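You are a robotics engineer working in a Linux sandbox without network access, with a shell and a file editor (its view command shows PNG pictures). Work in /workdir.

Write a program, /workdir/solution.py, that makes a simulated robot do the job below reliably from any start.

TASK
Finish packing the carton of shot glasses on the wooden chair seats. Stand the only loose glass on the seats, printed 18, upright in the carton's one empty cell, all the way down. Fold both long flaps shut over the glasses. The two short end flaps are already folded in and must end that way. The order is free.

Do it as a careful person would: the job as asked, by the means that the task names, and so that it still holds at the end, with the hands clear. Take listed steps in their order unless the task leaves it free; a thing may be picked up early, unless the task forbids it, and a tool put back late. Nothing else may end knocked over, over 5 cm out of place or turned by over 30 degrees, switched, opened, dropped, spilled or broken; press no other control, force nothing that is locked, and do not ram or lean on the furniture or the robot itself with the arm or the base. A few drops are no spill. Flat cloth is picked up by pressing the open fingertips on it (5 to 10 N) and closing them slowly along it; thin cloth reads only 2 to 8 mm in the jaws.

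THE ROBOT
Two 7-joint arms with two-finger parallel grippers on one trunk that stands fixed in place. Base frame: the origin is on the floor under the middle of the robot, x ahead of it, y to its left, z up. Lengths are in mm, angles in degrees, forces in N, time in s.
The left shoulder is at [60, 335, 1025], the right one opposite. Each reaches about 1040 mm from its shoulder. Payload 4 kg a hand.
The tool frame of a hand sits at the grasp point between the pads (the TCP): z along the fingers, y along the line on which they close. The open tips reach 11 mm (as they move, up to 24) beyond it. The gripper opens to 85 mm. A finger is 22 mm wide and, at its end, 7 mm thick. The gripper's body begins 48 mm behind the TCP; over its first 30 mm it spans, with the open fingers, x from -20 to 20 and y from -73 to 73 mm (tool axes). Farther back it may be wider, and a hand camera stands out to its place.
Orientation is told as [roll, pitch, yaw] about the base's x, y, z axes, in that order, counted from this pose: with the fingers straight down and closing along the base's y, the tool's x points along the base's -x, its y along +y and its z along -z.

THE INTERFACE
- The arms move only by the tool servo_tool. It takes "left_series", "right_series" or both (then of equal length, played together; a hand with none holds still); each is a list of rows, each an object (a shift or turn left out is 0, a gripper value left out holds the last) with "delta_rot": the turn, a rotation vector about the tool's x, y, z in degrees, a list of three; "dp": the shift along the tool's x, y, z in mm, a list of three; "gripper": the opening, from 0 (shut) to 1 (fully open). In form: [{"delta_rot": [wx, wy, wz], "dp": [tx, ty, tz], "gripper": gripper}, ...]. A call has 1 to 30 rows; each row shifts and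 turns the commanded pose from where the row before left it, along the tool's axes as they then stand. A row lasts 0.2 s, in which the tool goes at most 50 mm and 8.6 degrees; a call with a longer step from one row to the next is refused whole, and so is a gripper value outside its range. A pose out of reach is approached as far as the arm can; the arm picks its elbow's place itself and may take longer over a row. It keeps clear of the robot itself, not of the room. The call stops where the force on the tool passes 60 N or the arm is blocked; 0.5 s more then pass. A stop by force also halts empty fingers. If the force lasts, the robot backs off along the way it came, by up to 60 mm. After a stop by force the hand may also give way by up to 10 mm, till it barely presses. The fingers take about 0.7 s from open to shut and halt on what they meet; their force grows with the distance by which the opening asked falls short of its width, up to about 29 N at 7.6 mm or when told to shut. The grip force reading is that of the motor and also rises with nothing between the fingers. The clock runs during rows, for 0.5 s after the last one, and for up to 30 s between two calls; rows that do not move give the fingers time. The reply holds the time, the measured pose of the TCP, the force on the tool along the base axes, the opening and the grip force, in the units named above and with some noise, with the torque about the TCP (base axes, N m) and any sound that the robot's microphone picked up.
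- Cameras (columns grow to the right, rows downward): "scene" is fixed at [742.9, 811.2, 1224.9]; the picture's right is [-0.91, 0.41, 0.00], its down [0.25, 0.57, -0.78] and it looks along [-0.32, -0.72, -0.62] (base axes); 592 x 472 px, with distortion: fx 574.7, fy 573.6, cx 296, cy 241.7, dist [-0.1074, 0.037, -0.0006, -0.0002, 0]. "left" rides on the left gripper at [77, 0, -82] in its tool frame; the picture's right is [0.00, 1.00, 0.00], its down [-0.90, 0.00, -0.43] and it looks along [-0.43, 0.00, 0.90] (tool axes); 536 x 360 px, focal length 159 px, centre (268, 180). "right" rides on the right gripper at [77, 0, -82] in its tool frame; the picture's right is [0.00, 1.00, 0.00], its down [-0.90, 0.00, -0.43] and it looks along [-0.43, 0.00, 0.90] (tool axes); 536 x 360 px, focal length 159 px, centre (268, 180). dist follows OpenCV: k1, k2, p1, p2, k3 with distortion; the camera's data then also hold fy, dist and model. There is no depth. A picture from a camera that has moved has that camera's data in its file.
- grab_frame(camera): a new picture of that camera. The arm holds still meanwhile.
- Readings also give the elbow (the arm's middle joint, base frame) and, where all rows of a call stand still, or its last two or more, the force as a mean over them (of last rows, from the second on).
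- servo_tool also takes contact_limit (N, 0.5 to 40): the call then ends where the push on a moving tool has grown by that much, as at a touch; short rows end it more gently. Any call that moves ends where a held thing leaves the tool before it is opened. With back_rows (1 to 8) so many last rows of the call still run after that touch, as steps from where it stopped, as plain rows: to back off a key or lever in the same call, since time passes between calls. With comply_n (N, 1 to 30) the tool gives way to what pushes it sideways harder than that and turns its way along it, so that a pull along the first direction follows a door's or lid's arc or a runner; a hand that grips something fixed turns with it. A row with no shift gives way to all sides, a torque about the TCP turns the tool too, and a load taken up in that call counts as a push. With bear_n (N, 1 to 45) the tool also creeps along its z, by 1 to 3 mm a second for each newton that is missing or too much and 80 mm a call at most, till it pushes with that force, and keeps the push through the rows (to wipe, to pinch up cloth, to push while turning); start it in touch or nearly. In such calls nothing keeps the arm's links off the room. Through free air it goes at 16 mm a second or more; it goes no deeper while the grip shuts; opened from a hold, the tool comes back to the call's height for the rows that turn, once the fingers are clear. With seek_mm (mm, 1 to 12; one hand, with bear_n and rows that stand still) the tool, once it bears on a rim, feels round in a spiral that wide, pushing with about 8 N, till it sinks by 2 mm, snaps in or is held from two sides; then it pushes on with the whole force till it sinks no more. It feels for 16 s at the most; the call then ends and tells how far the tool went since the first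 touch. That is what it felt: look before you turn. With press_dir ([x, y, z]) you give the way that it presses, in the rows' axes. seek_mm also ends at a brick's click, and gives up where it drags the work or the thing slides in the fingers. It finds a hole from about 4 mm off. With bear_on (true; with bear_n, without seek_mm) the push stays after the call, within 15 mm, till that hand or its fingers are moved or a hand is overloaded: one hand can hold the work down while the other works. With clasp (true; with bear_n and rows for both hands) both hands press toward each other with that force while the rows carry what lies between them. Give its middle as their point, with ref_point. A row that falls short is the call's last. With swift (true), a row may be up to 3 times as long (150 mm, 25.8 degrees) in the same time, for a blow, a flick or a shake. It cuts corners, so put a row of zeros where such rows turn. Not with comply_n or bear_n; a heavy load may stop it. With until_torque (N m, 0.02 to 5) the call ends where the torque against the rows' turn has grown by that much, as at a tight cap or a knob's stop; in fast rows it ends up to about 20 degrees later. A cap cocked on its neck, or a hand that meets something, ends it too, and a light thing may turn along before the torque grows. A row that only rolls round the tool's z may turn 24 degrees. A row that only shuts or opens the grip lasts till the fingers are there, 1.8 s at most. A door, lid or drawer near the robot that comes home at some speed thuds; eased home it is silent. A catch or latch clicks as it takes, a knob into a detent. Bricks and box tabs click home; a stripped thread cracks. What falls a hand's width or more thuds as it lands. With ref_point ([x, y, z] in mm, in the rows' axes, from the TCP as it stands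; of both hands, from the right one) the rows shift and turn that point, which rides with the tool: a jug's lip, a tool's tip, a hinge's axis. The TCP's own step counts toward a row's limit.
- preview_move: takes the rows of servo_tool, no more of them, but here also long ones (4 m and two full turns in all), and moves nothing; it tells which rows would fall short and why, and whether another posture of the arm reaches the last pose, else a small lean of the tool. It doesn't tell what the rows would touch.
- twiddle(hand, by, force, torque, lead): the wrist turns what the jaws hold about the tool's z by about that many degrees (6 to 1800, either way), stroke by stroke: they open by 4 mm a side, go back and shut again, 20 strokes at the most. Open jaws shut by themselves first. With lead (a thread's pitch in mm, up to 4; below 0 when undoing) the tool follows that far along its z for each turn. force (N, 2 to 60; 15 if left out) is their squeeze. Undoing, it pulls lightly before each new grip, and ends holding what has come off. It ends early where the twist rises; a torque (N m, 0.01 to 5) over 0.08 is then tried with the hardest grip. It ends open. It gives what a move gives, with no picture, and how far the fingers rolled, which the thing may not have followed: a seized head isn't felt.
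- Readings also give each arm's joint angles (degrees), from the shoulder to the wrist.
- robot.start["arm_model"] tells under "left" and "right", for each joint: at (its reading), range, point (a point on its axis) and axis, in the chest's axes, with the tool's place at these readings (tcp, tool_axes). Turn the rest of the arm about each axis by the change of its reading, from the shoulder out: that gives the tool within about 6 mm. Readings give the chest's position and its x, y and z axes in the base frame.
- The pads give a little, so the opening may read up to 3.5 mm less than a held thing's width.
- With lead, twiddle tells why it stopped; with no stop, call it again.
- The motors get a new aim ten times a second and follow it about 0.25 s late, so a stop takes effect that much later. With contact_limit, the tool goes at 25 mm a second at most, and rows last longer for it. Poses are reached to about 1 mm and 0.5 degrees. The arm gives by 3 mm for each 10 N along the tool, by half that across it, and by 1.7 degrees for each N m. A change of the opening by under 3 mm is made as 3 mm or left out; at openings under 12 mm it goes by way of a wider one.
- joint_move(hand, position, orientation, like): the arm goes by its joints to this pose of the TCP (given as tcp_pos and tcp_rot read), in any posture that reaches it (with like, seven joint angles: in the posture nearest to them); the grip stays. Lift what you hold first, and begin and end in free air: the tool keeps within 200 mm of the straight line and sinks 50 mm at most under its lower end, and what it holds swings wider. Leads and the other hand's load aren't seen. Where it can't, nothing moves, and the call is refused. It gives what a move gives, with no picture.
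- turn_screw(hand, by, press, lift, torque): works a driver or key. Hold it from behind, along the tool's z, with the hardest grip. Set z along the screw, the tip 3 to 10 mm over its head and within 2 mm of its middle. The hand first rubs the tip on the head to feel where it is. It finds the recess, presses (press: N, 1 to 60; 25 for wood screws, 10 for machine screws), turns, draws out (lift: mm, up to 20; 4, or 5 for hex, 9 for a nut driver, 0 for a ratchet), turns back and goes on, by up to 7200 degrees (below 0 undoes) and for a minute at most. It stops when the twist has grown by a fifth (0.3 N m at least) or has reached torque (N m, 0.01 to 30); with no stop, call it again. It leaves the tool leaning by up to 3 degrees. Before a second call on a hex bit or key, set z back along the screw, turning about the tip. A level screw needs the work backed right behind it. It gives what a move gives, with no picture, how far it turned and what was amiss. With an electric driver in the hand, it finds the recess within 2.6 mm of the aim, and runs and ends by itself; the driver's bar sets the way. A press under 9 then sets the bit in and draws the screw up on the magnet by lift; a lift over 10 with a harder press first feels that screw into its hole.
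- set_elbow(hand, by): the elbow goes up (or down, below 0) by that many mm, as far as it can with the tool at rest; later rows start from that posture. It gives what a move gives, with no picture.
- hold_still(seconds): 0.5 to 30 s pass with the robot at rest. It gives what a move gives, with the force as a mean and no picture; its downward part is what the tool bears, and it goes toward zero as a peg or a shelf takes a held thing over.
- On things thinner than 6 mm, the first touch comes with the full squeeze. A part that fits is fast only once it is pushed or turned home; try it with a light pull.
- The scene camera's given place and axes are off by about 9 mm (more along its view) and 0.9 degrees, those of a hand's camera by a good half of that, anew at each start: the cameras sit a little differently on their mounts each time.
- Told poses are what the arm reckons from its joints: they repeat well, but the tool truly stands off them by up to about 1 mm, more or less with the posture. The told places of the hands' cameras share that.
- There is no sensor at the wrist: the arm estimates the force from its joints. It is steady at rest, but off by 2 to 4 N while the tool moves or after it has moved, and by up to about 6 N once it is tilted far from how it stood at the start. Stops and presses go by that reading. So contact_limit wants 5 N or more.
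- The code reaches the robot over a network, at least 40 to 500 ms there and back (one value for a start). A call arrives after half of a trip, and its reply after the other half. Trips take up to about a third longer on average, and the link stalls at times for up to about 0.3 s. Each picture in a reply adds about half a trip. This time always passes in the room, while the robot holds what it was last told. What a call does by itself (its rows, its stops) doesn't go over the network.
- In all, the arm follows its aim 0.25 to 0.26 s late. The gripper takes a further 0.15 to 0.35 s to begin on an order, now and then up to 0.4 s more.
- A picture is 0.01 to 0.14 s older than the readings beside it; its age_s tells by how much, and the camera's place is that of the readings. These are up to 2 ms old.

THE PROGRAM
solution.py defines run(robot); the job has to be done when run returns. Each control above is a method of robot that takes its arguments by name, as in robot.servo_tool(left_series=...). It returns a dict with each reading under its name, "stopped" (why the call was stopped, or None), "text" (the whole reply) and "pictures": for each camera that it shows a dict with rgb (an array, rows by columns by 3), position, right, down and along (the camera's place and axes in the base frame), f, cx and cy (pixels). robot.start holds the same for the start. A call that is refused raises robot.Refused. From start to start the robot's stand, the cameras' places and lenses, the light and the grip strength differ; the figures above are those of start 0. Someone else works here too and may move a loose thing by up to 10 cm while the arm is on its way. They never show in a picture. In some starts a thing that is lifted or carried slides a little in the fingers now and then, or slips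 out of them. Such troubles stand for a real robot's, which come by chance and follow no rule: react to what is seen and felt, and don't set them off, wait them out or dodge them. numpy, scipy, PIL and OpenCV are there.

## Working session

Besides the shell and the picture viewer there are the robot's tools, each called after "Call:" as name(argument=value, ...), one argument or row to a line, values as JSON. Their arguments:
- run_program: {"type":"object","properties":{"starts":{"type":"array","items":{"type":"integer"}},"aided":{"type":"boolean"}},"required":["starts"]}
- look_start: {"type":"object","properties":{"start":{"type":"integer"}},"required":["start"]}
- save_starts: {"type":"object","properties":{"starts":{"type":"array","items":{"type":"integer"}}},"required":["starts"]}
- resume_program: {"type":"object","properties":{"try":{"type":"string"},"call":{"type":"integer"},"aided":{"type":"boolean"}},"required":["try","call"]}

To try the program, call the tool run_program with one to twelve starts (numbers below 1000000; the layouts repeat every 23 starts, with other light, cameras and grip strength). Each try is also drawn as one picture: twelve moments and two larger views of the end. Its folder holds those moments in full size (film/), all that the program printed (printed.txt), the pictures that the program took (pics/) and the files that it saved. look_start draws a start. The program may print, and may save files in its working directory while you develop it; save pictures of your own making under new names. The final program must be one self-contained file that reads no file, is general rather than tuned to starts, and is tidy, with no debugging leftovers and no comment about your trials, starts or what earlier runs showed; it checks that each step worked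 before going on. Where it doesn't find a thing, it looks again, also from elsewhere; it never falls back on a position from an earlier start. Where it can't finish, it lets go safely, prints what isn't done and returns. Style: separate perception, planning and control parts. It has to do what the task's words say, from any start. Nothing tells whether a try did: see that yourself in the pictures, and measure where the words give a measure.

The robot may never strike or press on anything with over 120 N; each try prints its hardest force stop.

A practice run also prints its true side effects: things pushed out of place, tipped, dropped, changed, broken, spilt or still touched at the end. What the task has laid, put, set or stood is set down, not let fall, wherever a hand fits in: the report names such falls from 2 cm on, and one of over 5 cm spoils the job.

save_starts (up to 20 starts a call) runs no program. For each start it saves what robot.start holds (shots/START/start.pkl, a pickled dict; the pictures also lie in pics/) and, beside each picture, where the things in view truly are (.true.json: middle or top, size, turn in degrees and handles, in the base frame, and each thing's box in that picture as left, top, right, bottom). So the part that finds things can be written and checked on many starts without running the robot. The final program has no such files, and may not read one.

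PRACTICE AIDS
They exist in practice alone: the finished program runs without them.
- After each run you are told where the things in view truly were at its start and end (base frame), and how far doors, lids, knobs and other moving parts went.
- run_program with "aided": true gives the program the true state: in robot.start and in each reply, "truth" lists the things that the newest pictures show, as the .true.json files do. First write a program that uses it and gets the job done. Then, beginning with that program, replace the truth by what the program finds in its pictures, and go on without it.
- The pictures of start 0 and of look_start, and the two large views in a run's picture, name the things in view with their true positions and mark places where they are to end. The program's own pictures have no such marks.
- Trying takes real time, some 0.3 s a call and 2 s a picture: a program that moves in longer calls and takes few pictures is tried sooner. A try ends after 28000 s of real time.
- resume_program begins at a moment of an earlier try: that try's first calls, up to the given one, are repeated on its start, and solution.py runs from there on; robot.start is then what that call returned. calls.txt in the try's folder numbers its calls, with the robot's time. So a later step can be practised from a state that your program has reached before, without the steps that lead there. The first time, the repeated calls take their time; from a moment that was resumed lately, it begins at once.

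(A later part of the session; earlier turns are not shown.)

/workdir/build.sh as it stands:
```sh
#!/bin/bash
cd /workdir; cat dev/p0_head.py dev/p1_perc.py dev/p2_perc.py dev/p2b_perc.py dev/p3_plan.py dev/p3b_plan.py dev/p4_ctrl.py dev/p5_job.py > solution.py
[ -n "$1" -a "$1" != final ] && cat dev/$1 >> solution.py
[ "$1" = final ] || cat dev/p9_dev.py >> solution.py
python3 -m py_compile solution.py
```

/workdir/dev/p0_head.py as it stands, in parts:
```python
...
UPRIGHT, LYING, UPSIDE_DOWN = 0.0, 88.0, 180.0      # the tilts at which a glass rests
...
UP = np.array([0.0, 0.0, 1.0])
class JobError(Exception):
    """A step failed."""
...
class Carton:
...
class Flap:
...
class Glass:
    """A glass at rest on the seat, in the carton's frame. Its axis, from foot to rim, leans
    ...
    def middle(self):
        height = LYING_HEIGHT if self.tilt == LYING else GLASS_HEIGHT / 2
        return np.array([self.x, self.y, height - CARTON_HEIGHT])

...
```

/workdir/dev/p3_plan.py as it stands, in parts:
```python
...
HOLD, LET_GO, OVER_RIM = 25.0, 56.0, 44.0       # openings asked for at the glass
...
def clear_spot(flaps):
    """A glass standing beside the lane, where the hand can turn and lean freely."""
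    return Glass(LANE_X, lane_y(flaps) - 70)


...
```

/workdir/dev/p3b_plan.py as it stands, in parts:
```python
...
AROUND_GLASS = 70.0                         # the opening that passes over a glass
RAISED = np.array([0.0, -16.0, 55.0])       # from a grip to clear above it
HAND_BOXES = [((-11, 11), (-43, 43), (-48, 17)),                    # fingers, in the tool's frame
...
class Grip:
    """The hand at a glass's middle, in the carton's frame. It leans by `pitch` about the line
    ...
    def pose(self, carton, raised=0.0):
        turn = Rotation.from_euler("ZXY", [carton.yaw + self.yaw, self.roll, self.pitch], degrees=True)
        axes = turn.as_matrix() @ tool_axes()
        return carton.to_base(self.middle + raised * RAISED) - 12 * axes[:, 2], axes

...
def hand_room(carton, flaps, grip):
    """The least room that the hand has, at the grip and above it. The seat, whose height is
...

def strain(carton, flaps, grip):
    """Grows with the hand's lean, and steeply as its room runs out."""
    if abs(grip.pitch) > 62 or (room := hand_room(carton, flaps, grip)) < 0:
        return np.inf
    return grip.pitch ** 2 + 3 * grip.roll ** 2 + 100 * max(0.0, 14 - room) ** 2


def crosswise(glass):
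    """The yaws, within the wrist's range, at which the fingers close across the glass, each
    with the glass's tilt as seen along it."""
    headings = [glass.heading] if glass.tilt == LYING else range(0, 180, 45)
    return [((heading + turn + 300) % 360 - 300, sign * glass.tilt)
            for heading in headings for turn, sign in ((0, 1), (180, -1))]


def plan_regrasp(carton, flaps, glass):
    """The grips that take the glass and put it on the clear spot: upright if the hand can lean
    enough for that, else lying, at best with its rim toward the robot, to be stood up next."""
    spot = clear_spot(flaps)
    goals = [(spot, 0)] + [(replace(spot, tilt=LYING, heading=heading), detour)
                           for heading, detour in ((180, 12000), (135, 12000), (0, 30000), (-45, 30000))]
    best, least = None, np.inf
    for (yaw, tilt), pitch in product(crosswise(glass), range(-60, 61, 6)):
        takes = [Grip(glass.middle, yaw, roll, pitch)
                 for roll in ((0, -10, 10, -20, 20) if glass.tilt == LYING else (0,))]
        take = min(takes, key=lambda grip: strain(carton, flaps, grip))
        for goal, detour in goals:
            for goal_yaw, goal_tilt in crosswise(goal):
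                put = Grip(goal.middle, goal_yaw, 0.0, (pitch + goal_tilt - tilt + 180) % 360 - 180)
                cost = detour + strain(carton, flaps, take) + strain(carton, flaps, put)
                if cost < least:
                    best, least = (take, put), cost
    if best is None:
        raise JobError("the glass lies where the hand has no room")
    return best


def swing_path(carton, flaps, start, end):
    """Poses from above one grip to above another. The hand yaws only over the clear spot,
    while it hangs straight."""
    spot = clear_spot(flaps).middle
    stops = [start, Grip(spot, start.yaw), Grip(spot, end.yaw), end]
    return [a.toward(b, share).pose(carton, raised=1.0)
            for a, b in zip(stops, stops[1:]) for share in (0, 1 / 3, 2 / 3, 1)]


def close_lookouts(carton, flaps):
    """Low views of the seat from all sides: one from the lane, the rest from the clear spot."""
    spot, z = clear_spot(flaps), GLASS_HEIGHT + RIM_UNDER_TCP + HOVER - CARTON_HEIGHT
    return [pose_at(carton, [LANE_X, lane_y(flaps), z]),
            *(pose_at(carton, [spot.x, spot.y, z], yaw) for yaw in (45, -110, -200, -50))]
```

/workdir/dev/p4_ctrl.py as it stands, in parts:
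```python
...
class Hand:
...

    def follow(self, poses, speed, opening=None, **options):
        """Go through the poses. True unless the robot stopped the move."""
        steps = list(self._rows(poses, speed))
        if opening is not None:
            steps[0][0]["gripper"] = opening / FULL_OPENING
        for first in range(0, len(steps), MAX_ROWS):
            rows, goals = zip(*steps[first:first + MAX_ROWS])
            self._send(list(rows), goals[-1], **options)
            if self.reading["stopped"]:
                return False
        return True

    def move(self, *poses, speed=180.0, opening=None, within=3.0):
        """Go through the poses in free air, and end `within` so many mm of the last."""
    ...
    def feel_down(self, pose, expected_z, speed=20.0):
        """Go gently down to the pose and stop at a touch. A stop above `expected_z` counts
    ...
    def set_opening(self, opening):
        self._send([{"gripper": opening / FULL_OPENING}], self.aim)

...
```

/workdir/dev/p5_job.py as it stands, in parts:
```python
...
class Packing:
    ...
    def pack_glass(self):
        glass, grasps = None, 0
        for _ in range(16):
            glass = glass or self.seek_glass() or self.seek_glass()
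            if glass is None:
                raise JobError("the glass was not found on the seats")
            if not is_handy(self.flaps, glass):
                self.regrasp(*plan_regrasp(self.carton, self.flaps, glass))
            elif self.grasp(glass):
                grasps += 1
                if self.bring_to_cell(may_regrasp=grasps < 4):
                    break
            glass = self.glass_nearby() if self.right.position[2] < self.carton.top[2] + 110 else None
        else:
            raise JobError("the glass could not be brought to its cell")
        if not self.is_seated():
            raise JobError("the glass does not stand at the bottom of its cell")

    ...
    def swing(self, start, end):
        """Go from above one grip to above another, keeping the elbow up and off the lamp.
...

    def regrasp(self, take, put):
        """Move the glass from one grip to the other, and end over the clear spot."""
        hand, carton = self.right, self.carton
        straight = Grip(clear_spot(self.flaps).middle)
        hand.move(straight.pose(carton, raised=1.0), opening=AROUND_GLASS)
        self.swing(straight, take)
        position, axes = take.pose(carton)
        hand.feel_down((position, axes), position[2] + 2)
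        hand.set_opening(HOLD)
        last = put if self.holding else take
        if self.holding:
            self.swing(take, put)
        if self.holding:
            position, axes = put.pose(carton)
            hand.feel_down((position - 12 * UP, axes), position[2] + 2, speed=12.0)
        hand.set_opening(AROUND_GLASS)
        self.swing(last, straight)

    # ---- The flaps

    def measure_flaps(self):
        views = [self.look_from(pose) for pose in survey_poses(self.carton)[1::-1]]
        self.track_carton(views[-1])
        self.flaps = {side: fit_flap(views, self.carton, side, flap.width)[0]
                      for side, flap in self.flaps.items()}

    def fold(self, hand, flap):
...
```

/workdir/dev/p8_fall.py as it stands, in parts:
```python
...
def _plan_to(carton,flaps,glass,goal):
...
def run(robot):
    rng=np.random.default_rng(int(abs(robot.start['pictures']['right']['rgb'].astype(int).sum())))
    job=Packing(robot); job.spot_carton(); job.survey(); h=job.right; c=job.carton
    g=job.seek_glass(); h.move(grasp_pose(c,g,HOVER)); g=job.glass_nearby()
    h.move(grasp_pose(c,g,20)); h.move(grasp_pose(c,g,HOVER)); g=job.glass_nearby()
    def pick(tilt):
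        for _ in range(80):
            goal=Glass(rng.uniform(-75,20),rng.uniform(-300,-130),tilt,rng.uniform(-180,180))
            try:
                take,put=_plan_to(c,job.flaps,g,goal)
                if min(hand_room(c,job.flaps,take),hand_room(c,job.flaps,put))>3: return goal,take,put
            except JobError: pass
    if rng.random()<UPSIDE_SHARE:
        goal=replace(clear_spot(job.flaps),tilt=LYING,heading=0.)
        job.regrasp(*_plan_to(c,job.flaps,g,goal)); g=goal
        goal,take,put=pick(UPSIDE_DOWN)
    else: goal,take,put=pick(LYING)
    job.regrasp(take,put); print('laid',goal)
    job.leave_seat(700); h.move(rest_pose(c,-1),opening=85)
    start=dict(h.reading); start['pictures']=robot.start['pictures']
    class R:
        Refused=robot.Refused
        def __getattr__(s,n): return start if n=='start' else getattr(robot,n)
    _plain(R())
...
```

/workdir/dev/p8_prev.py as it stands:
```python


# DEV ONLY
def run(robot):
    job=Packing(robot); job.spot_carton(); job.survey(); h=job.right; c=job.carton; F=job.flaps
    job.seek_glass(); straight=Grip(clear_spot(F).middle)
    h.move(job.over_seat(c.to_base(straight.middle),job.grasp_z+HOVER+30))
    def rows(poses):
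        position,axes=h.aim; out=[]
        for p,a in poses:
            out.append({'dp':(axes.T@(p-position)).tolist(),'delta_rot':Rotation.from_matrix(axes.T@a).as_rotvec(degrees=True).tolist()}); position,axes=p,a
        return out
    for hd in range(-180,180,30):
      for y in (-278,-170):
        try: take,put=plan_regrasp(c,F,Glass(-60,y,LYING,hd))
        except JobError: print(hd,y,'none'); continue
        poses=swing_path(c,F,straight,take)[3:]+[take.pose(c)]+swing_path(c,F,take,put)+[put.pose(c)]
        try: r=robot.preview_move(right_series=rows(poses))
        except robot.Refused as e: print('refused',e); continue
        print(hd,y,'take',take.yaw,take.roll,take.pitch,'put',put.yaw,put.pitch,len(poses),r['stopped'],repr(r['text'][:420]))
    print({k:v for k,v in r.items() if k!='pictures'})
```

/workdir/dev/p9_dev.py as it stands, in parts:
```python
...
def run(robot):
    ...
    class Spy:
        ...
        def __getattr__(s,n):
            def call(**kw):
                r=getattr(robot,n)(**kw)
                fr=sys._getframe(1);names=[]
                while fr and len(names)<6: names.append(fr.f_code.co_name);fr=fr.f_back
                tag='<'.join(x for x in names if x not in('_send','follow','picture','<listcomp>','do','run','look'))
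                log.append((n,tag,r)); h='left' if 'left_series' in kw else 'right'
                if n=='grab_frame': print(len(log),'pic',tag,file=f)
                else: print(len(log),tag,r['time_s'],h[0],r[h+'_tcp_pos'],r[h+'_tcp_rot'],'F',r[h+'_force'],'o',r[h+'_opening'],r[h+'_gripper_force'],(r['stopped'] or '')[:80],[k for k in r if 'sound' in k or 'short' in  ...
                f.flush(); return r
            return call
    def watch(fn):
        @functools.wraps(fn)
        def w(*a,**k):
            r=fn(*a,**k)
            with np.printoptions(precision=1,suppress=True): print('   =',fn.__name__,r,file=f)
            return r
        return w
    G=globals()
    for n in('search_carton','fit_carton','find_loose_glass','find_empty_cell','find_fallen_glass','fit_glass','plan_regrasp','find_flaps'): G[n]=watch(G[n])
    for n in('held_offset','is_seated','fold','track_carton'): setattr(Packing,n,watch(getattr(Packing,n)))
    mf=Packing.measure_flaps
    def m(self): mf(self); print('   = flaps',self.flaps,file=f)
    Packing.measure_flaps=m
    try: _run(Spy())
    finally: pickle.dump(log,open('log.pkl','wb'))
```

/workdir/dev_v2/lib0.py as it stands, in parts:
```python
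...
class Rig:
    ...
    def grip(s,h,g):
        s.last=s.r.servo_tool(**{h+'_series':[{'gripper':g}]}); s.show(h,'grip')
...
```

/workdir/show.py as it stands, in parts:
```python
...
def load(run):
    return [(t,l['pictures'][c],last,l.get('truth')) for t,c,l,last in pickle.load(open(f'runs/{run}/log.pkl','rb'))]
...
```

```bash
cd /workdir && python3 - <<'E'
s=open('dev/p9_dev.py').read()
s=s.replace("""                if n=='grab_frame': print(len(log),'pic',tag,file=f)
""","""                if n=='grab_frame': print(len(log),'pic',tag,file=f)
                elif n=='preview_move': print(len(log),'preview',r['text'][:150].replace('\\n',' | '),file=f)
""")
open('dev/p9_dev.py','w').write(s)
s=open('dev/p8_prev.py').read()
s=s.replace("r['stopped'],","")
open('dev/p8_prev.py','w').write(s)
E
./build.sh p8_prev.py; python3 - <<'E'
import pickle
log=pickle.load(open('/workdir/runs/020_start3/log.pkl','rb'))
print(log[-1][2])
E
```

```text
{'stopped': None, 'text': 'every row is in reach', 'every row is in reach': '', 'pictures': {}}
```

Call:
resume_program(
  try="020_start3",
  call=1,
  aided=true,
)

```text
start 3: the program crashed; ended at 4 s after 0 calls; force stops 0; side effects: none; picture: runs/021_start3/film.png
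truly, at the start (base frame, mm): glass middle [490.0, -250.0, 413.0], turned 180.0 degrees; carton B second row middle cell top [513.0, 70.0, 385.0], turned 180.0 degrees; carton b wide flap middle [540.0, -32.0, 499.0], turned to 112.0 degrees (shut 0.0, open 170.0); carton b narrow flap middle [540.0, 166.0, 483.0], turned to 112.0 degrees (shut 0.0, open 170.0); ring light head middle [652.0, -385.0, 813.0], turned to 0.0 degrees (shut -55.0, open 8.0); carton b near dust flap middle [449.0, 70.0, 450.0], turned to -0.0 degrees (shut 0.0, open 125.0); glass middle [513.0, 125.0, 416.0], turned 37.0 degrees; glass middle [458.0, 125.0, 416.0], turned 120.0 degrees; glass middle [568.0, 125.0, 416.0], turned -109.0 degrees; carton b far dust flap middle [631.0, 70.0, 450.0], turned to -0.0 degrees (shut 0.0, open 125.0); divider middle [540.0, 70.0, 413.0], turned 180.0 degrees; glass middle [458.0, 70.0, 416.0], turned -144.0 degrees; glass middle [623.0, 125.0, 416.0], turned 33.0 degrees; glass middle [568.0, 70.0, 416.0], turned -118.0 degrees; carton middle [540.0, 70.0, 416.0], turned 180.0 degrees; glass middle [623.0, 70.0, 416.0], turned 96.0 degrees
truly, at the end (base frame, mm): glass middle [490.0, -250.0, 413.0], turned 180.0 degrees; carton B second row middle cell top [513.0, 70.0, 385.0], turned 180.0 degrees; carton b wide flap middle [540.0, -32.0, 499.0], turned to 112.0 degrees (shut 0.0, open 170.0); carton b narrow flap middle [540.0, 166.0, 483.0], turned to 112.0 degrees (shut 0.0, open 170.0); ring light head middle [652.0, -385.0, 813.0], turned to 0.0 degrees (shut -55.0, open 8.0); carton b near dust flap middle [449.0, 70.0, 450.0], turned to -0.0 degrees (shut 0.0, open 125.0); glass middle [513.0, 15.0, 416.0], turned -173.0 degrees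; glass middle [568.0, 15.0, 416.0], turned -115.0 degrees; carton b far dust flap middle [631.0, 70.0, 450.0], turned to -0.0 degrees (shut 0.0, open 125.0); glass middle [458.0, 125.0, 416.0], turned 120.0 degrees; glass middle [458.0, 15.0, 416.0], turned -18.0 degrees; glass middle [513.0, 125.0, 416.0], turned 37.0 degrees; glass middle [623.0, 15.0, 416.0], turned -33.0 degrees; right wooden chair middle [660.0, -289.0, 495.0], turned 178.0 degrees; divider middle [540.0, 70.0, 413.0], turned 180.0 degrees; glass middle [568.0, 125.0, 416.0], turned -109.0 degrees
truly, parts that move: carton b wide flap turns from 0 (shut) to 170 (open) degrees: 112 at the start, 112 to 112 on the way, 112 at the end; carton b narrow flap turns from 0 (shut) to 170 (open) degrees: 112 at the start, 112 to 112 on the way, 112 at the end; ring light head turns from -55 (shut) to 8 (open) degrees: 0 at the start, 0 to 0 on the way, 0 at the end; carton b near dust flap turns from 0 (shut) to 125 (open) degrees: -0 at the start, -0 to -0 on the way, -0 at the end; carton b far dust flap turns from 0 (shut) to 125 (open) degrees: -0 at the start, -0 to -0 on the way, -0 at the end
Traceback (most recent call last):
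  File "solution.py", line 1270, in run
    try: _run(Spy())
         ~~~~^^^^^^^
  File "solution.py", line 1219, in run
    job=Packing(robot); job.spot_carton(); job.survey(); h=job.right; c=job.carton; F=job.flaps
                        ~~~~~~~~~~~~~~~^^
  File "solution.py", line 885, in spot_carton
    found = [search_carton(View(self.robot.start["pictures"][name])) for name in ("right", "left")]
                                ~~~~~~~~~~~~~~~~~~~~~~~~~~~~^^^^^^
KeyError: 'right'
```

Call:
run_program(
  starts=[3],
  aided=true,
)

```text
start 3: the program ran to its end; ended at 32 s after 41 calls; force stops 0; side effects: none; picture: runs/022_start3/film.png
truly, at the start (base frame, mm): glass middle [490.0, -250.0, 413.0], turned 180.0 degrees; carton B second row middle cell top [513.0, 70.0, 385.0], turned 180.0 degrees; carton b wide flap middle [540.0, -32.0, 499.0], turned to 112.0 degrees (shut 0.0, open 170.0); carton b narrow flap middle [540.0, 166.0, 483.0], turned to 112.0 degrees (shut 0.0, open 170.0); ring light head middle [652.0, -385.0, 813.0], turned to 0.0 degrees (shut -55.0, open 8.0); carton b near dust flap middle [449.0, 70.0, 450.0], turned to -0.0 degrees (shut 0.0, open 125.0); glass middle [513.0, 125.0, 416.0], turned 37.0 degrees; glass middle [458.0, 125.0, 416.0], turned 120.0 degrees; glass middle [568.0, 125.0, 416.0], turned -109.0 degrees; carton b far dust flap middle [631.0, 70.0, 450.0], turned to -0.0 degrees (shut 0.0, open 125.0); divider middle [540.0, 70.0, 413.0], turned 180.0 degrees; glass middle [458.0, 70.0, 416.0], turned -144.0 degrees; glass middle [623.0, 125.0, 416.0], turned 33.0 degrees; glass middle [568.0, 70.0, 416.0], turned -118.0 degrees; carton middle [540.0, 70.0, 416.0], turned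 180.0 degrees; glass middle [623.0, 70.0, 416.0], turned 96.0 degrees
truly, at the end (base frame, mm): glass middle [490.0, -250.0, 413.0], turned 180.0 degrees; carton B second row middle cell top [513.0, 70.0, 385.0], turned 180.0 degrees; carton b wide flap middle [540.0, -32.0, 499.0], turned to 112.0 degrees (shut 0.0, open 170.0); carton b narrow flap middle [540.0, 166.0, 483.0], turned to 112.0 degrees (shut 0.0, open 170.0); ring light power button middle [634.0, -372.0, 406.0], slid to -0.0 (shut 0.0, open 2.0); right wooden chair middle [660.0, -289.0, 495.0], turned 178.0 degrees; glass middle [513.0, 15.0, 416.0], turned -173.0 degrees; glass middle [458.0, 15.0, 416.0], turned -18.0 degrees; glass middle [568.0, 15.0, 416.0], turned -115.0 degrees; ring light middle [678.0, -359.0, 556.0], turned 180.0 degrees; glass middle [623.0, 15.0, 416.0], turned -33.0 degrees; carton b near dust flap middle [449.0, 70.0, 450.0], turned to -0.0 degrees (shut 0.0, open 125.0); glass middle [458.0, 70.0, 416.0], turned -144.0 degrees; divider middle [540.0, 70.0, 413.0], turned 180.0 degrees; carton middle [540.0, 70.0, 416.0], turned 180.0 degrees; glass middle [568.0, 70.0, 416.0], turned -118.0 degrees
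truly, parts that move: carton b wide flap turns from 0 (shut) to 170 (open) degrees: 112 at the start, 112 to 112 on the way, 112 at the end; carton b narrow flap turns from 0 (shut) to 170 (open) degrees: 112 at the start, 112 to 112 on the way, 112 at the end; ring light head turns from -55 (shut) to 8 (open) degrees: 0 at the start, 0 to 0 on the way, 0 at the end; carton b near dust flap turns from 0 (shut) to 125 (open) degrees: -0 at the start, -0 to -0 on the way, -0 at the end; carton b far dust flap turns from 0 (shut) to 125 (open) degrees: -0 at the start, -0 to -0 on the way, -0 at the end; ring light power button slides from 0 (shut) to 2 (open) mm: -0 at the start, -0 to -0 on the way, -0 at the end
 is in reach': '', 'truth': [{'name': 'glass', 'centre': [490.0, -250.0, 413.0], 'size': [51.0, 51.0, 62.0], 'yaw': 180.0, 'tilt': 0, 'foot_top_z': [382.0, 444.0]}, {'name': 'carton B second row middle cell', 'top': [513.0, 70.0, 385.0], 'size': [53.0, 53.0], 'yaw': 180.0}, {'name': 'carton b wide flap', 'centre': [540.0, -32.0, 499.0], 'handles': [[540.0, -49.0, 540.0]], 'moves': 'turns', 'axis': [1.0, 0.0, 0.0], 'pivot': [540.0, -14.0, 452.0], 'now': 112.0, 'shut_open': [0.0, 170.0]}, {'name': 'carton b narrow flap', 'centre': [540.0, 166.0, 483.0], 'handles': [[540.0, 176.0, 509.0]], 'moves': 'turns', 'axis': [-1.0, 0.0, 0.0], 'pivot': [540.0, 153.0, 452.0], 'now': 112.0, 'shut_open': [0.0, 170.0]}, {'name': 'ring light power button', 'centre': [634.0, -372.0, 406.0], 'handles': [[634.0, -372.0, 407.0]], 'moves': 'slides', 'axis': [0.0, 0.0, -1.0], 'now': -0.0, 'shut_open': [0.0, 2.0]}, {'name': 'right wooden chair', 'centre': [660.0, -289.0, 495.0], 'size': [541.0, 419.0, 990.0], 'yaw': 178.0, 'tilt': 0, 'foot_top_z': [0.0, 990.0]}, {'name': 'glass', 'centre':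 [513.0, 15.0, 416.0], 'size': [51.0, 51.0, 62.0], 'yaw': -173.0, 'tilt': 0, 'foot_top_z': [385.0, 447.0]}, {'name': 'glass', 'centre': [458.0, 15.0, 416.0], 'size': [51.0, 51.0, 62.0], 'yaw': -18.0, 'tilt': 0, 'foot_top_z': [385.0, 447.0]}, {'name': 'glass', 'centre': [568.0, 15.0, 416.0], 'size': [51.0, 51.0, 62.0], 'yaw': -115.0, 'tilt': 0, 'foot_top_z': [385.0, 447.0]}, {'name': 'ring light', 'centre': [678.0, -359.0, 556.0], 'size': [170.0, 281.0, 348.0], 'yaw': 180.0, 'tilt': 0, 'foot_top_z': [382.0, 730.0]}, {'name': 'glass', 'centre': [623.0, 15.0, 416.0], 'size': [51.0, 51.0, 62.0], 'yaw': -33.0, 'tilt': 0, 'foot_top_z': [385.0, 447.0]}, {'name': 'carton b near dust flap', 'centre': [449.0, 70.0, 450.0], 'handles': [[465.0, 70.0, 450.0]], 'moves': 'turns', 'axis': [0.0, -1.0, 0.0], 'pivot': [429.0, 70.0, 450.0], 'now': -0.0, 'shut_open': [0.0, 125.0]}, {'name': 'glass', 'centre': [458.0, 70.0, 416.0], 'size': [51.0, 51.0, 62.0], 'yaw': -144.0, 'tilt': 0, 'foot_top_z': [385.0, 447.0]}, {'name': 'divider', 'centre': [540.0, 70.0, 413.0], 'size': [216.0, 161.0, 56.0], 'yaw': 180.0, 'tilt': 0, 'foot_top_z': [385.0, 441.0]}, {'name': 'carton', 'centre': [540.0, 70.0, 416.0], 'size': [224.0, 169.0, 69.0], 'yaw': 180.0, 'tilt': 0, 'foot_top_z': [382.0, 451.0]}, {'name': 'glass', 'centre': [568.0, 70.0, 416.0], 'size': [51.0, 51.0, 62.0], 'yaw': -118.0, 'tilt': 0, 'foot_top_z': [385.0, 447.0]}]}
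```

```bash
cd /workdir && head -24 runs/022_start3/printed.txt | cut -c1-420
```

```text
-180 -278 take -180 0 42 put 0 -46.0 23 'every row is in reach'
-180 -170 take -180 -10 54 put 0 -34.0 23 'every row is in reach'
-150 -278 take 30 -20 -30 put -180 58.0 23 'every row is in reach'
-150 -170 take 30 0 -42 put -180 46.0 23 'every row is in reach'
-120 -278 take -120 0 0 put -180 0.0 23 'every row is in reach'
-120 -170 take -300 -10 -30 put -180 58.0 23 'every row is in reach'
-90 -278 take -90 0 0 put -180 0.0 23 'every row is in reach'
-90 -170 take -270 0 -18 put 0 -18.0 23 'every row is in reach'
-60 -278 take -60 0 0 put -180 0.0 23 'every row is in reach'
-60 -170 take -240 -10 -18 put 0 -18.0 23 'every row is in reach'
-30 -278 take -30 0 0 put -180 0.0 23 'every row is in reach'
-30 -170 take -210 -10 -12 put 0 -12.0 23 'every row is in reach'
0 -278 take -180 20 -30 put -180 58.0 23 'every row is in reach'
0 -170 take 0 20 0 put -180 0.0 23 'every row is in reach'
30 -278 take -150 0 -30 put -180 58.0 23 'every row is in reach'
30 -170 take 30 20 0 put -180 0.0 23 'every row is in reach'
60 -278 take -300 10 36 put 0 -52.0 23 'every row is in reach'
60 -170 take -300 10 -18 put 0 -18.0 23 'every row is in reach'
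90 -278 take -270 0 36 put 0 -52.0 23 'every row is in reach'
90 -170 take -270 0 -18 put 0 -18.0 23 'every row is in reach'
120 -278 take -240 -10 36 put 0 -52.0 23 'every row is in reach'
120 -170 take -240 -10 -18 put 0 -18.0 23 'every row is in reach'
150 -278 take -210 0 42 put 0 -46.0 23 'every row is in reach'
150 -170 take -210 -20 0 put -180 0.0 23 'every row is in reach'
```

```bash
cd /workdir && python3 - <<'E'
s=open('dev/p3b_plan.py').read()
a=s.index('def strain('); b=s.index('def swing_path')
s=s[:a]+'''def strain(carton, flaps, grip):
    """Grows with the hand's lean, and steeply as its room or the wrist's range runs out."""
    if abs(grip.pitch) > 62 or (room := hand_room(carton, flaps, grip)) < 0:
        return np.inf
    twist = max(0.0, abs(grip.yaw - MIDDLE_YAW) - 135)
    return grip.pitch ** 2 + 3 * grip.roll ** 2 + 10 * twist ** 2 + 100 * max(0.0, 14 - room) ** 2


def crosswise(glass):
    """The yaws at which the fingers close across the glass, each with the glass's tilt as
    seen along it."""
    headings = [glass.heading] if glass.tilt == LYING else range(0, 180, 45)
    return [((heading + turn - MIDDLE_YAW + 180) % 360 - 180 + MIDDLE_YAW, sign * glass.tilt)
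            for heading in headings for turn, sign in ((0, 1), (180, -1))]


def regrasp_plans(carton, flaps, glass):
    """Pairs of grips, the easiest first, that take the glass and put it on the clear spot:
    upright, or else lying, at best with its rim toward the robot, to be stood up next."""
    spot = clear_spot(flaps)
    goals = [(spot, 0)] + [(replace(spot, tilt=LYING, heading=heading), detour)
                           for heading, detour in ((180, 12000), (135, 12000), (0, 30000), (-45, 30000))]
    costs = []
    for (yaw, tilt), pitch in product(crosswise(glass), range(-60, 61, 6)):
        takes = [Grip(glass.middle, yaw, roll, pitch)
                 for roll in ((0, -10, 10, -20, 20) if glass.tilt == LYING else (0,))]
        take = min(takes, key=lambda grip: strain(carton, flaps, grip))
        for goal, detour in goals:
            for goal_yaw, goal_tilt in crosswise(goal):
                put = Grip(goal.middle, goal_yaw, 0.0, (pitch + goal_tilt - tilt + 180) % 360 - 180)
                costs.append((detour + strain(carton, flaps, take) + strain(carton, flaps, put), take, put))
    return [(take, put) for cost, take, put in sorted(costs, key=lambda entry: entry[0]) if cost < np.inf]


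'''+s[b:]
s=s.replace('''RAISED = np.array''','''MIDDLE_YAW = -135.0                         # the middle of the wrist's range
RAISED = np.array''')
s=s.replace('''            for a, b in zip(stops, stops[1:]) for share in (0, 1 / 3, 2 / 3, 1)]
''','''            for a, b in zip(stops, stops[1:]) for share in (0, 1 / 3, 2 / 3, 1)]


def regrasp_path(carton, flaps, take, put):
    """All poses from over the clear spot till the glass is put down."""
    straight = Grip(clear_spot(flaps).middle)
    return [*swing_path(carton, flaps, straight, take), take.pose(carton),
            *swing_path(carton, flaps, take, put), put.pose(carton)]
''')
open('dev/p3b_plan.py','w').write(s)

s=open('dev/p4_ctrl.py').read()
s=s.replace('''    def follow(self, poses''','''    def can_follow(self, poses):
        """Whether the arm would reach each of the poses in turn."""
        rows = [{"dp": (axes.T @ (goal - position)).tolist(),
                 "delta_rot": Rotation.from_matrix(axes.T @ goal_axes).as_rotvec(degrees=True).tolist()}
                for (position, axes), (goal, goal_axes) in zip([self.aim, *poses], poses)]
        return "every row is in reach" in self.robot.preview_move(**{self.name + "_series": rows})["text"]

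    def follow(self, poses''')
open('dev/p4_ctrl.py','w').write(s)

s=open('dev/p5_job.py').read()
s=s.replace('''        glass, grasps = None, 0
''','''        glass, grasps, misses = None, 0, 0
''')
s=s.replace('''                self.regrasp(*plan_regrasp(self.carton, self.flaps, glass))
''','''                plans = regrasp_plans(self.carton, self.flaps, glass)
                misses = 0 if self.regrasp(plans[4 * misses:]) else misses + 1
''')
a=s.index('    def regrasp(self'); b=s.index('    # ---- The flaps')
s=s[:a]+'''    def regrasp(self, plans):
        """Move the glass by the first plan that is in reach, and end over the clear spot.
        False if the fingers missed it or lost it."""
        hand, carton = self.right, self.carton
        straight = Grip(clear_spot(self.flaps).middle)
        hand.move(straight.pose(carton, raised=1.0), opening=AROUND_GLASS)
        for take, put in plans[:40]:
            if hand.can_follow(regrasp_path(carton, self.flaps, take, put)):
                break
        else:
            raise JobError("the glass lies where the hand has no room")
        self.swing(straight, take)
        position, axes = take.pose(carton)
        hand.feel_down((position, axes), position[2] + 2)
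        hand.set_opening(HOLD)
        last = put if self.holding else take
        if self.holding:
            self.swing(take, put)
        if self.holding:
            position, axes = put.pose(carton)
            hand.feel_down((position - 12 * UP, axes), position[2] + 2, speed=12.0)
        moved = self.holding
        hand.set_opening(AROUND_GLASS)
        self.swing(last, straight)
        return moved

'''+s[b:]
open('dev/p5_job.py','w').write(s)

s=open('dev/p9_dev.py').read()
s=s.replace("'fit_glass','plan_regrasp',","")
s=s.replace("('held_offset',","('regrasp','held_offset',")
open('dev/p9_dev.py','w').write(s)

s=open('dev/p8_fall.py').read()
s=s.replace("job.regrasp(*_plan_to(c,job.flaps,g,goal)); g=goal","job.regrasp([_plan_to(c,job.flaps,g,goal)]); g=goal")
s=s.replace("job.regrasp(take,put);","job.regrasp([(take,put)]);")
s=s.replace("tilt=LYING,heading=0.)","tilt=LYING,heading=180.)")
s=s.replace("if min(hand_room(c,job.flaps,take),hand_room(c,job.flaps,put))>3: return","if min(hand_room(c,job.flaps,take),hand_room(c,job.flaps,put))>3 and h.can_follow(regrasp_path(c,job.flaps,take,put)): return")
open('dev/p8_fall.py','w').write(s)
E
cat dev/load.py; ./build.sh p8_fall.py; cat > dev/t_plan.py <<'E'
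exec(open('/workdir/dev/load.py').read())
import time
c=Carton(np.array([490,120,451.]),0.); fl={-1:Flap(-1,100,112),1:Flap(1,66.5,112)}
def show(g):
    t=time.time(); P=regrasp_plans(c,fl,g)
    if not P: print(g,'none'); return
    a,b=P[0]
    print(g.x,g.y,g.tilt,g.heading,'take',a.yaw,a.roll,a.pitch,'room',round(hand_room(c,fl,a),1),'| put',b.yaw,b.pitch,'UP' if b.middle[2]>-40 else 'lie','room',round(hand_room(c,fl,b),1),len(P),round(time.time()-t,1))
for h in range(-180,180,45): show(Glass(-45,-280,LYING,h))
for h in range(-180,180,45): show(Glass(-45,-152,LYING,h))
for h in (0,45,90,-45,-90): show(Glass(-45,-130,LYING,h))
for h in (0,90,-90,180): show(Glass(60,-330,LYING,h))
for h in (0,45,90,-90,180): show(Glass(-60,-380,LYING,h))
show(Glass(-45,-212,UPSIDE_DOWN));show(Glass(-45,-150,UPSIDE_DOWN));show(Glass(-42,-160));show(Glass(-42,-125));show(Glass(40,-125))
E
python3 dev/t_plan.py
```

```text
import pickle,numpy as np,cv2,sys
sys.path.insert(0,'/workdir')
src=''.join(open(f'/workdir/dev/{n}.py').read() for n in('p0_head','p1_perc','p2_perc','p2b_perc','p3_plan','p3b_plan'))
exec(src)
def case(s):
    d=pickle.load(open(f'/workdir/runs/013_start{s}/drop.pkl','rb'))
    d['carton']=Carton(d['top'],d['yaw'])
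    d['views']=[View(p,d['mount']) for p in d['after']]
    d['old']=[View(p,d['mount']) for p in d['before']]
    d['glass']=[g for g in d['truth'] if g['name']=='glass' and g['centre'][1]<400 and (g['tilt']>5 or abs(g['centre'][2]-416)>1.5)][0]
    return d
-45 -280 88.0 -180 take -180.0 0 42 room 20.9 | put 0.0 -46.0 UP room 27.6 91 0.3
-45 -280 88.0 -135 take -135.0 0 0 room 27.0 | put -180.0 0.0 lie room 23.8 48 0.3
-45 -280 88.0 -90 take -90.0 0 0 room 27.0 | put -180.0 0.0 lie room 23.8 32 0.3
-45 -280 88.0 -45 take -45.0 0 0 room 27.0 | put -180.0 0.0 lie room 23.8 50 0.3
-45 -280 88.0 0 take 0.0 0 0 room 27.0 | put -180.0 0.0 lie room 23.8 62 0.3
-45 -280 88.0 45 take -135.0 0 -30 room 9.6 | put -180.0 58.0 UP room 26.9 56 0.3
-45 -280 88.0 90 take -270.0 0 36 room 10.7 | put 0.0 -52.0 UP room 14.7 36 0.2
-45 -280 88.0 135 take -225.0 0 42 room 17.0 | put 0.0 -46.0 UP room 27.6 79 0.2
-45 -152 88.0 -180 take -180.0 -20 48 room 5.2 | put 0.0 -40.0 UP room 28.1 73 0.2
-45 -152 88.0 -135 take -135.0 10 54 room 3.9 | put 0.0 -34.0 UP room 28.7 42 0.2
-45 -152 88.0 -90 take -270.0 -10 -30 room 6.0 | put -180.0 58.0 UP room 26.9 8 0.2
-45 -152 88.0 -45 take -225.0 -20 -18 room 9.6 | put 0.0 -18.0 lie room 23.8 6 0.2
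-45 -152 88.0 0 take 0.0 20 0 room 5.2 | put -180.0 0.0 lie room 23.8 48 0.2
-45 -152 88.0 45 take -135.0 10 54 room 3.9 | put -180.0 54.0 lie room 20.2 24 0.2
-45 -152 88.0 90 take -270.0 0 -24 room 16.5 | put 0.0 -24.0 lie room 23.0 6 0.2
-45 -152 88.0 135 take -225.0 -20 -18 room 9.6 | put 0.0 -18.0 lie room 23.8 6 0.2
Glass(x=-45, y=-130, tilt=88.0, heading=0) none
-45 -130 88.0 45 take -315.0 10 -42 room 7.3 | put 0.0 -42.0 lie room 20.9 10 0.2
-45 -130 88.0 90 take -270.0 0 -30 room 4.9 | put 0.0 -30.0 lie room 22.2 2 0.2
Glass(x=-45, y=-130, tilt=88.0, heading=-45) none
-45 -130 88.0 -90 take -270.0 0 -30 room 4.9 | put -180.0 58.0 UP room 26.9 4 0.2
60 -330 88.0 0 take 0.0 -20 0 room 9.1 | put -180.0 0.0 lie room 23.8 44 0.2
60 -330 88.0 90 take -270.0 0 42 room 18.8 | put 0.0 -46.0 UP room 27.6 40 0.2
60 -330 88.0 -90 take -90.0 10 -18 room 16.5 | put 0.0 -18.0 lie room 23.8 28 0.3
60 -330 88.0 180 take 0.0 -10 -42 room 13.6 | put -180.0 46.0 UP room 27.6 69 0.4
-60 -380 88.0 0 take 0.0 -20 0 room 12.6 | put -180.0 0.0 lie room 23.8 46 0.3
-60 -380 88.0 45 take -135.0 10 -42 room 13.6 | put -180.0 46.0 UP room 27.6 64 0.3
-60 -380 88.0 90 take -270.0 0 42 room 20.9 | put 0.0 -46.0 UP room 27.6 47 0.3
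-60 -380 88.0 -90 take -90.0 0 -18 room 23.8 | put 0.0 -18.0 lie room 23.8 28 0.3
-60 -380 88.0 180 take 0.0 -20 -30 room 8.1 | put -180.0 58.0 UP room 26.9 68 0.3
-45 -212 180.0 0.0 take 0.0 0 -48 room 23.7 | put -180.0 44.0 lie room 20.8 18 0.6
-45 -150 180.0 0.0 take -315.0 0 -42 room 15.8 | put -180.0 50.0 lie room 20.4 4 0.6
-42 -160 0.0 0.0 take -270.0 0 -24 room 14.5 | put 0.0 -24.0 UP room 30.0 33 0.8
-42 -125 0.0 0.0 take -315.0 0 -54 room 2.7 | put 0.0 -54.0 UP room 10.3 4 0.8
40 -125 0.0 0.0 take -315.0 0 -54 room 2.7 | put 0.0 -54.0 UP room 10.3 4 0.9
```

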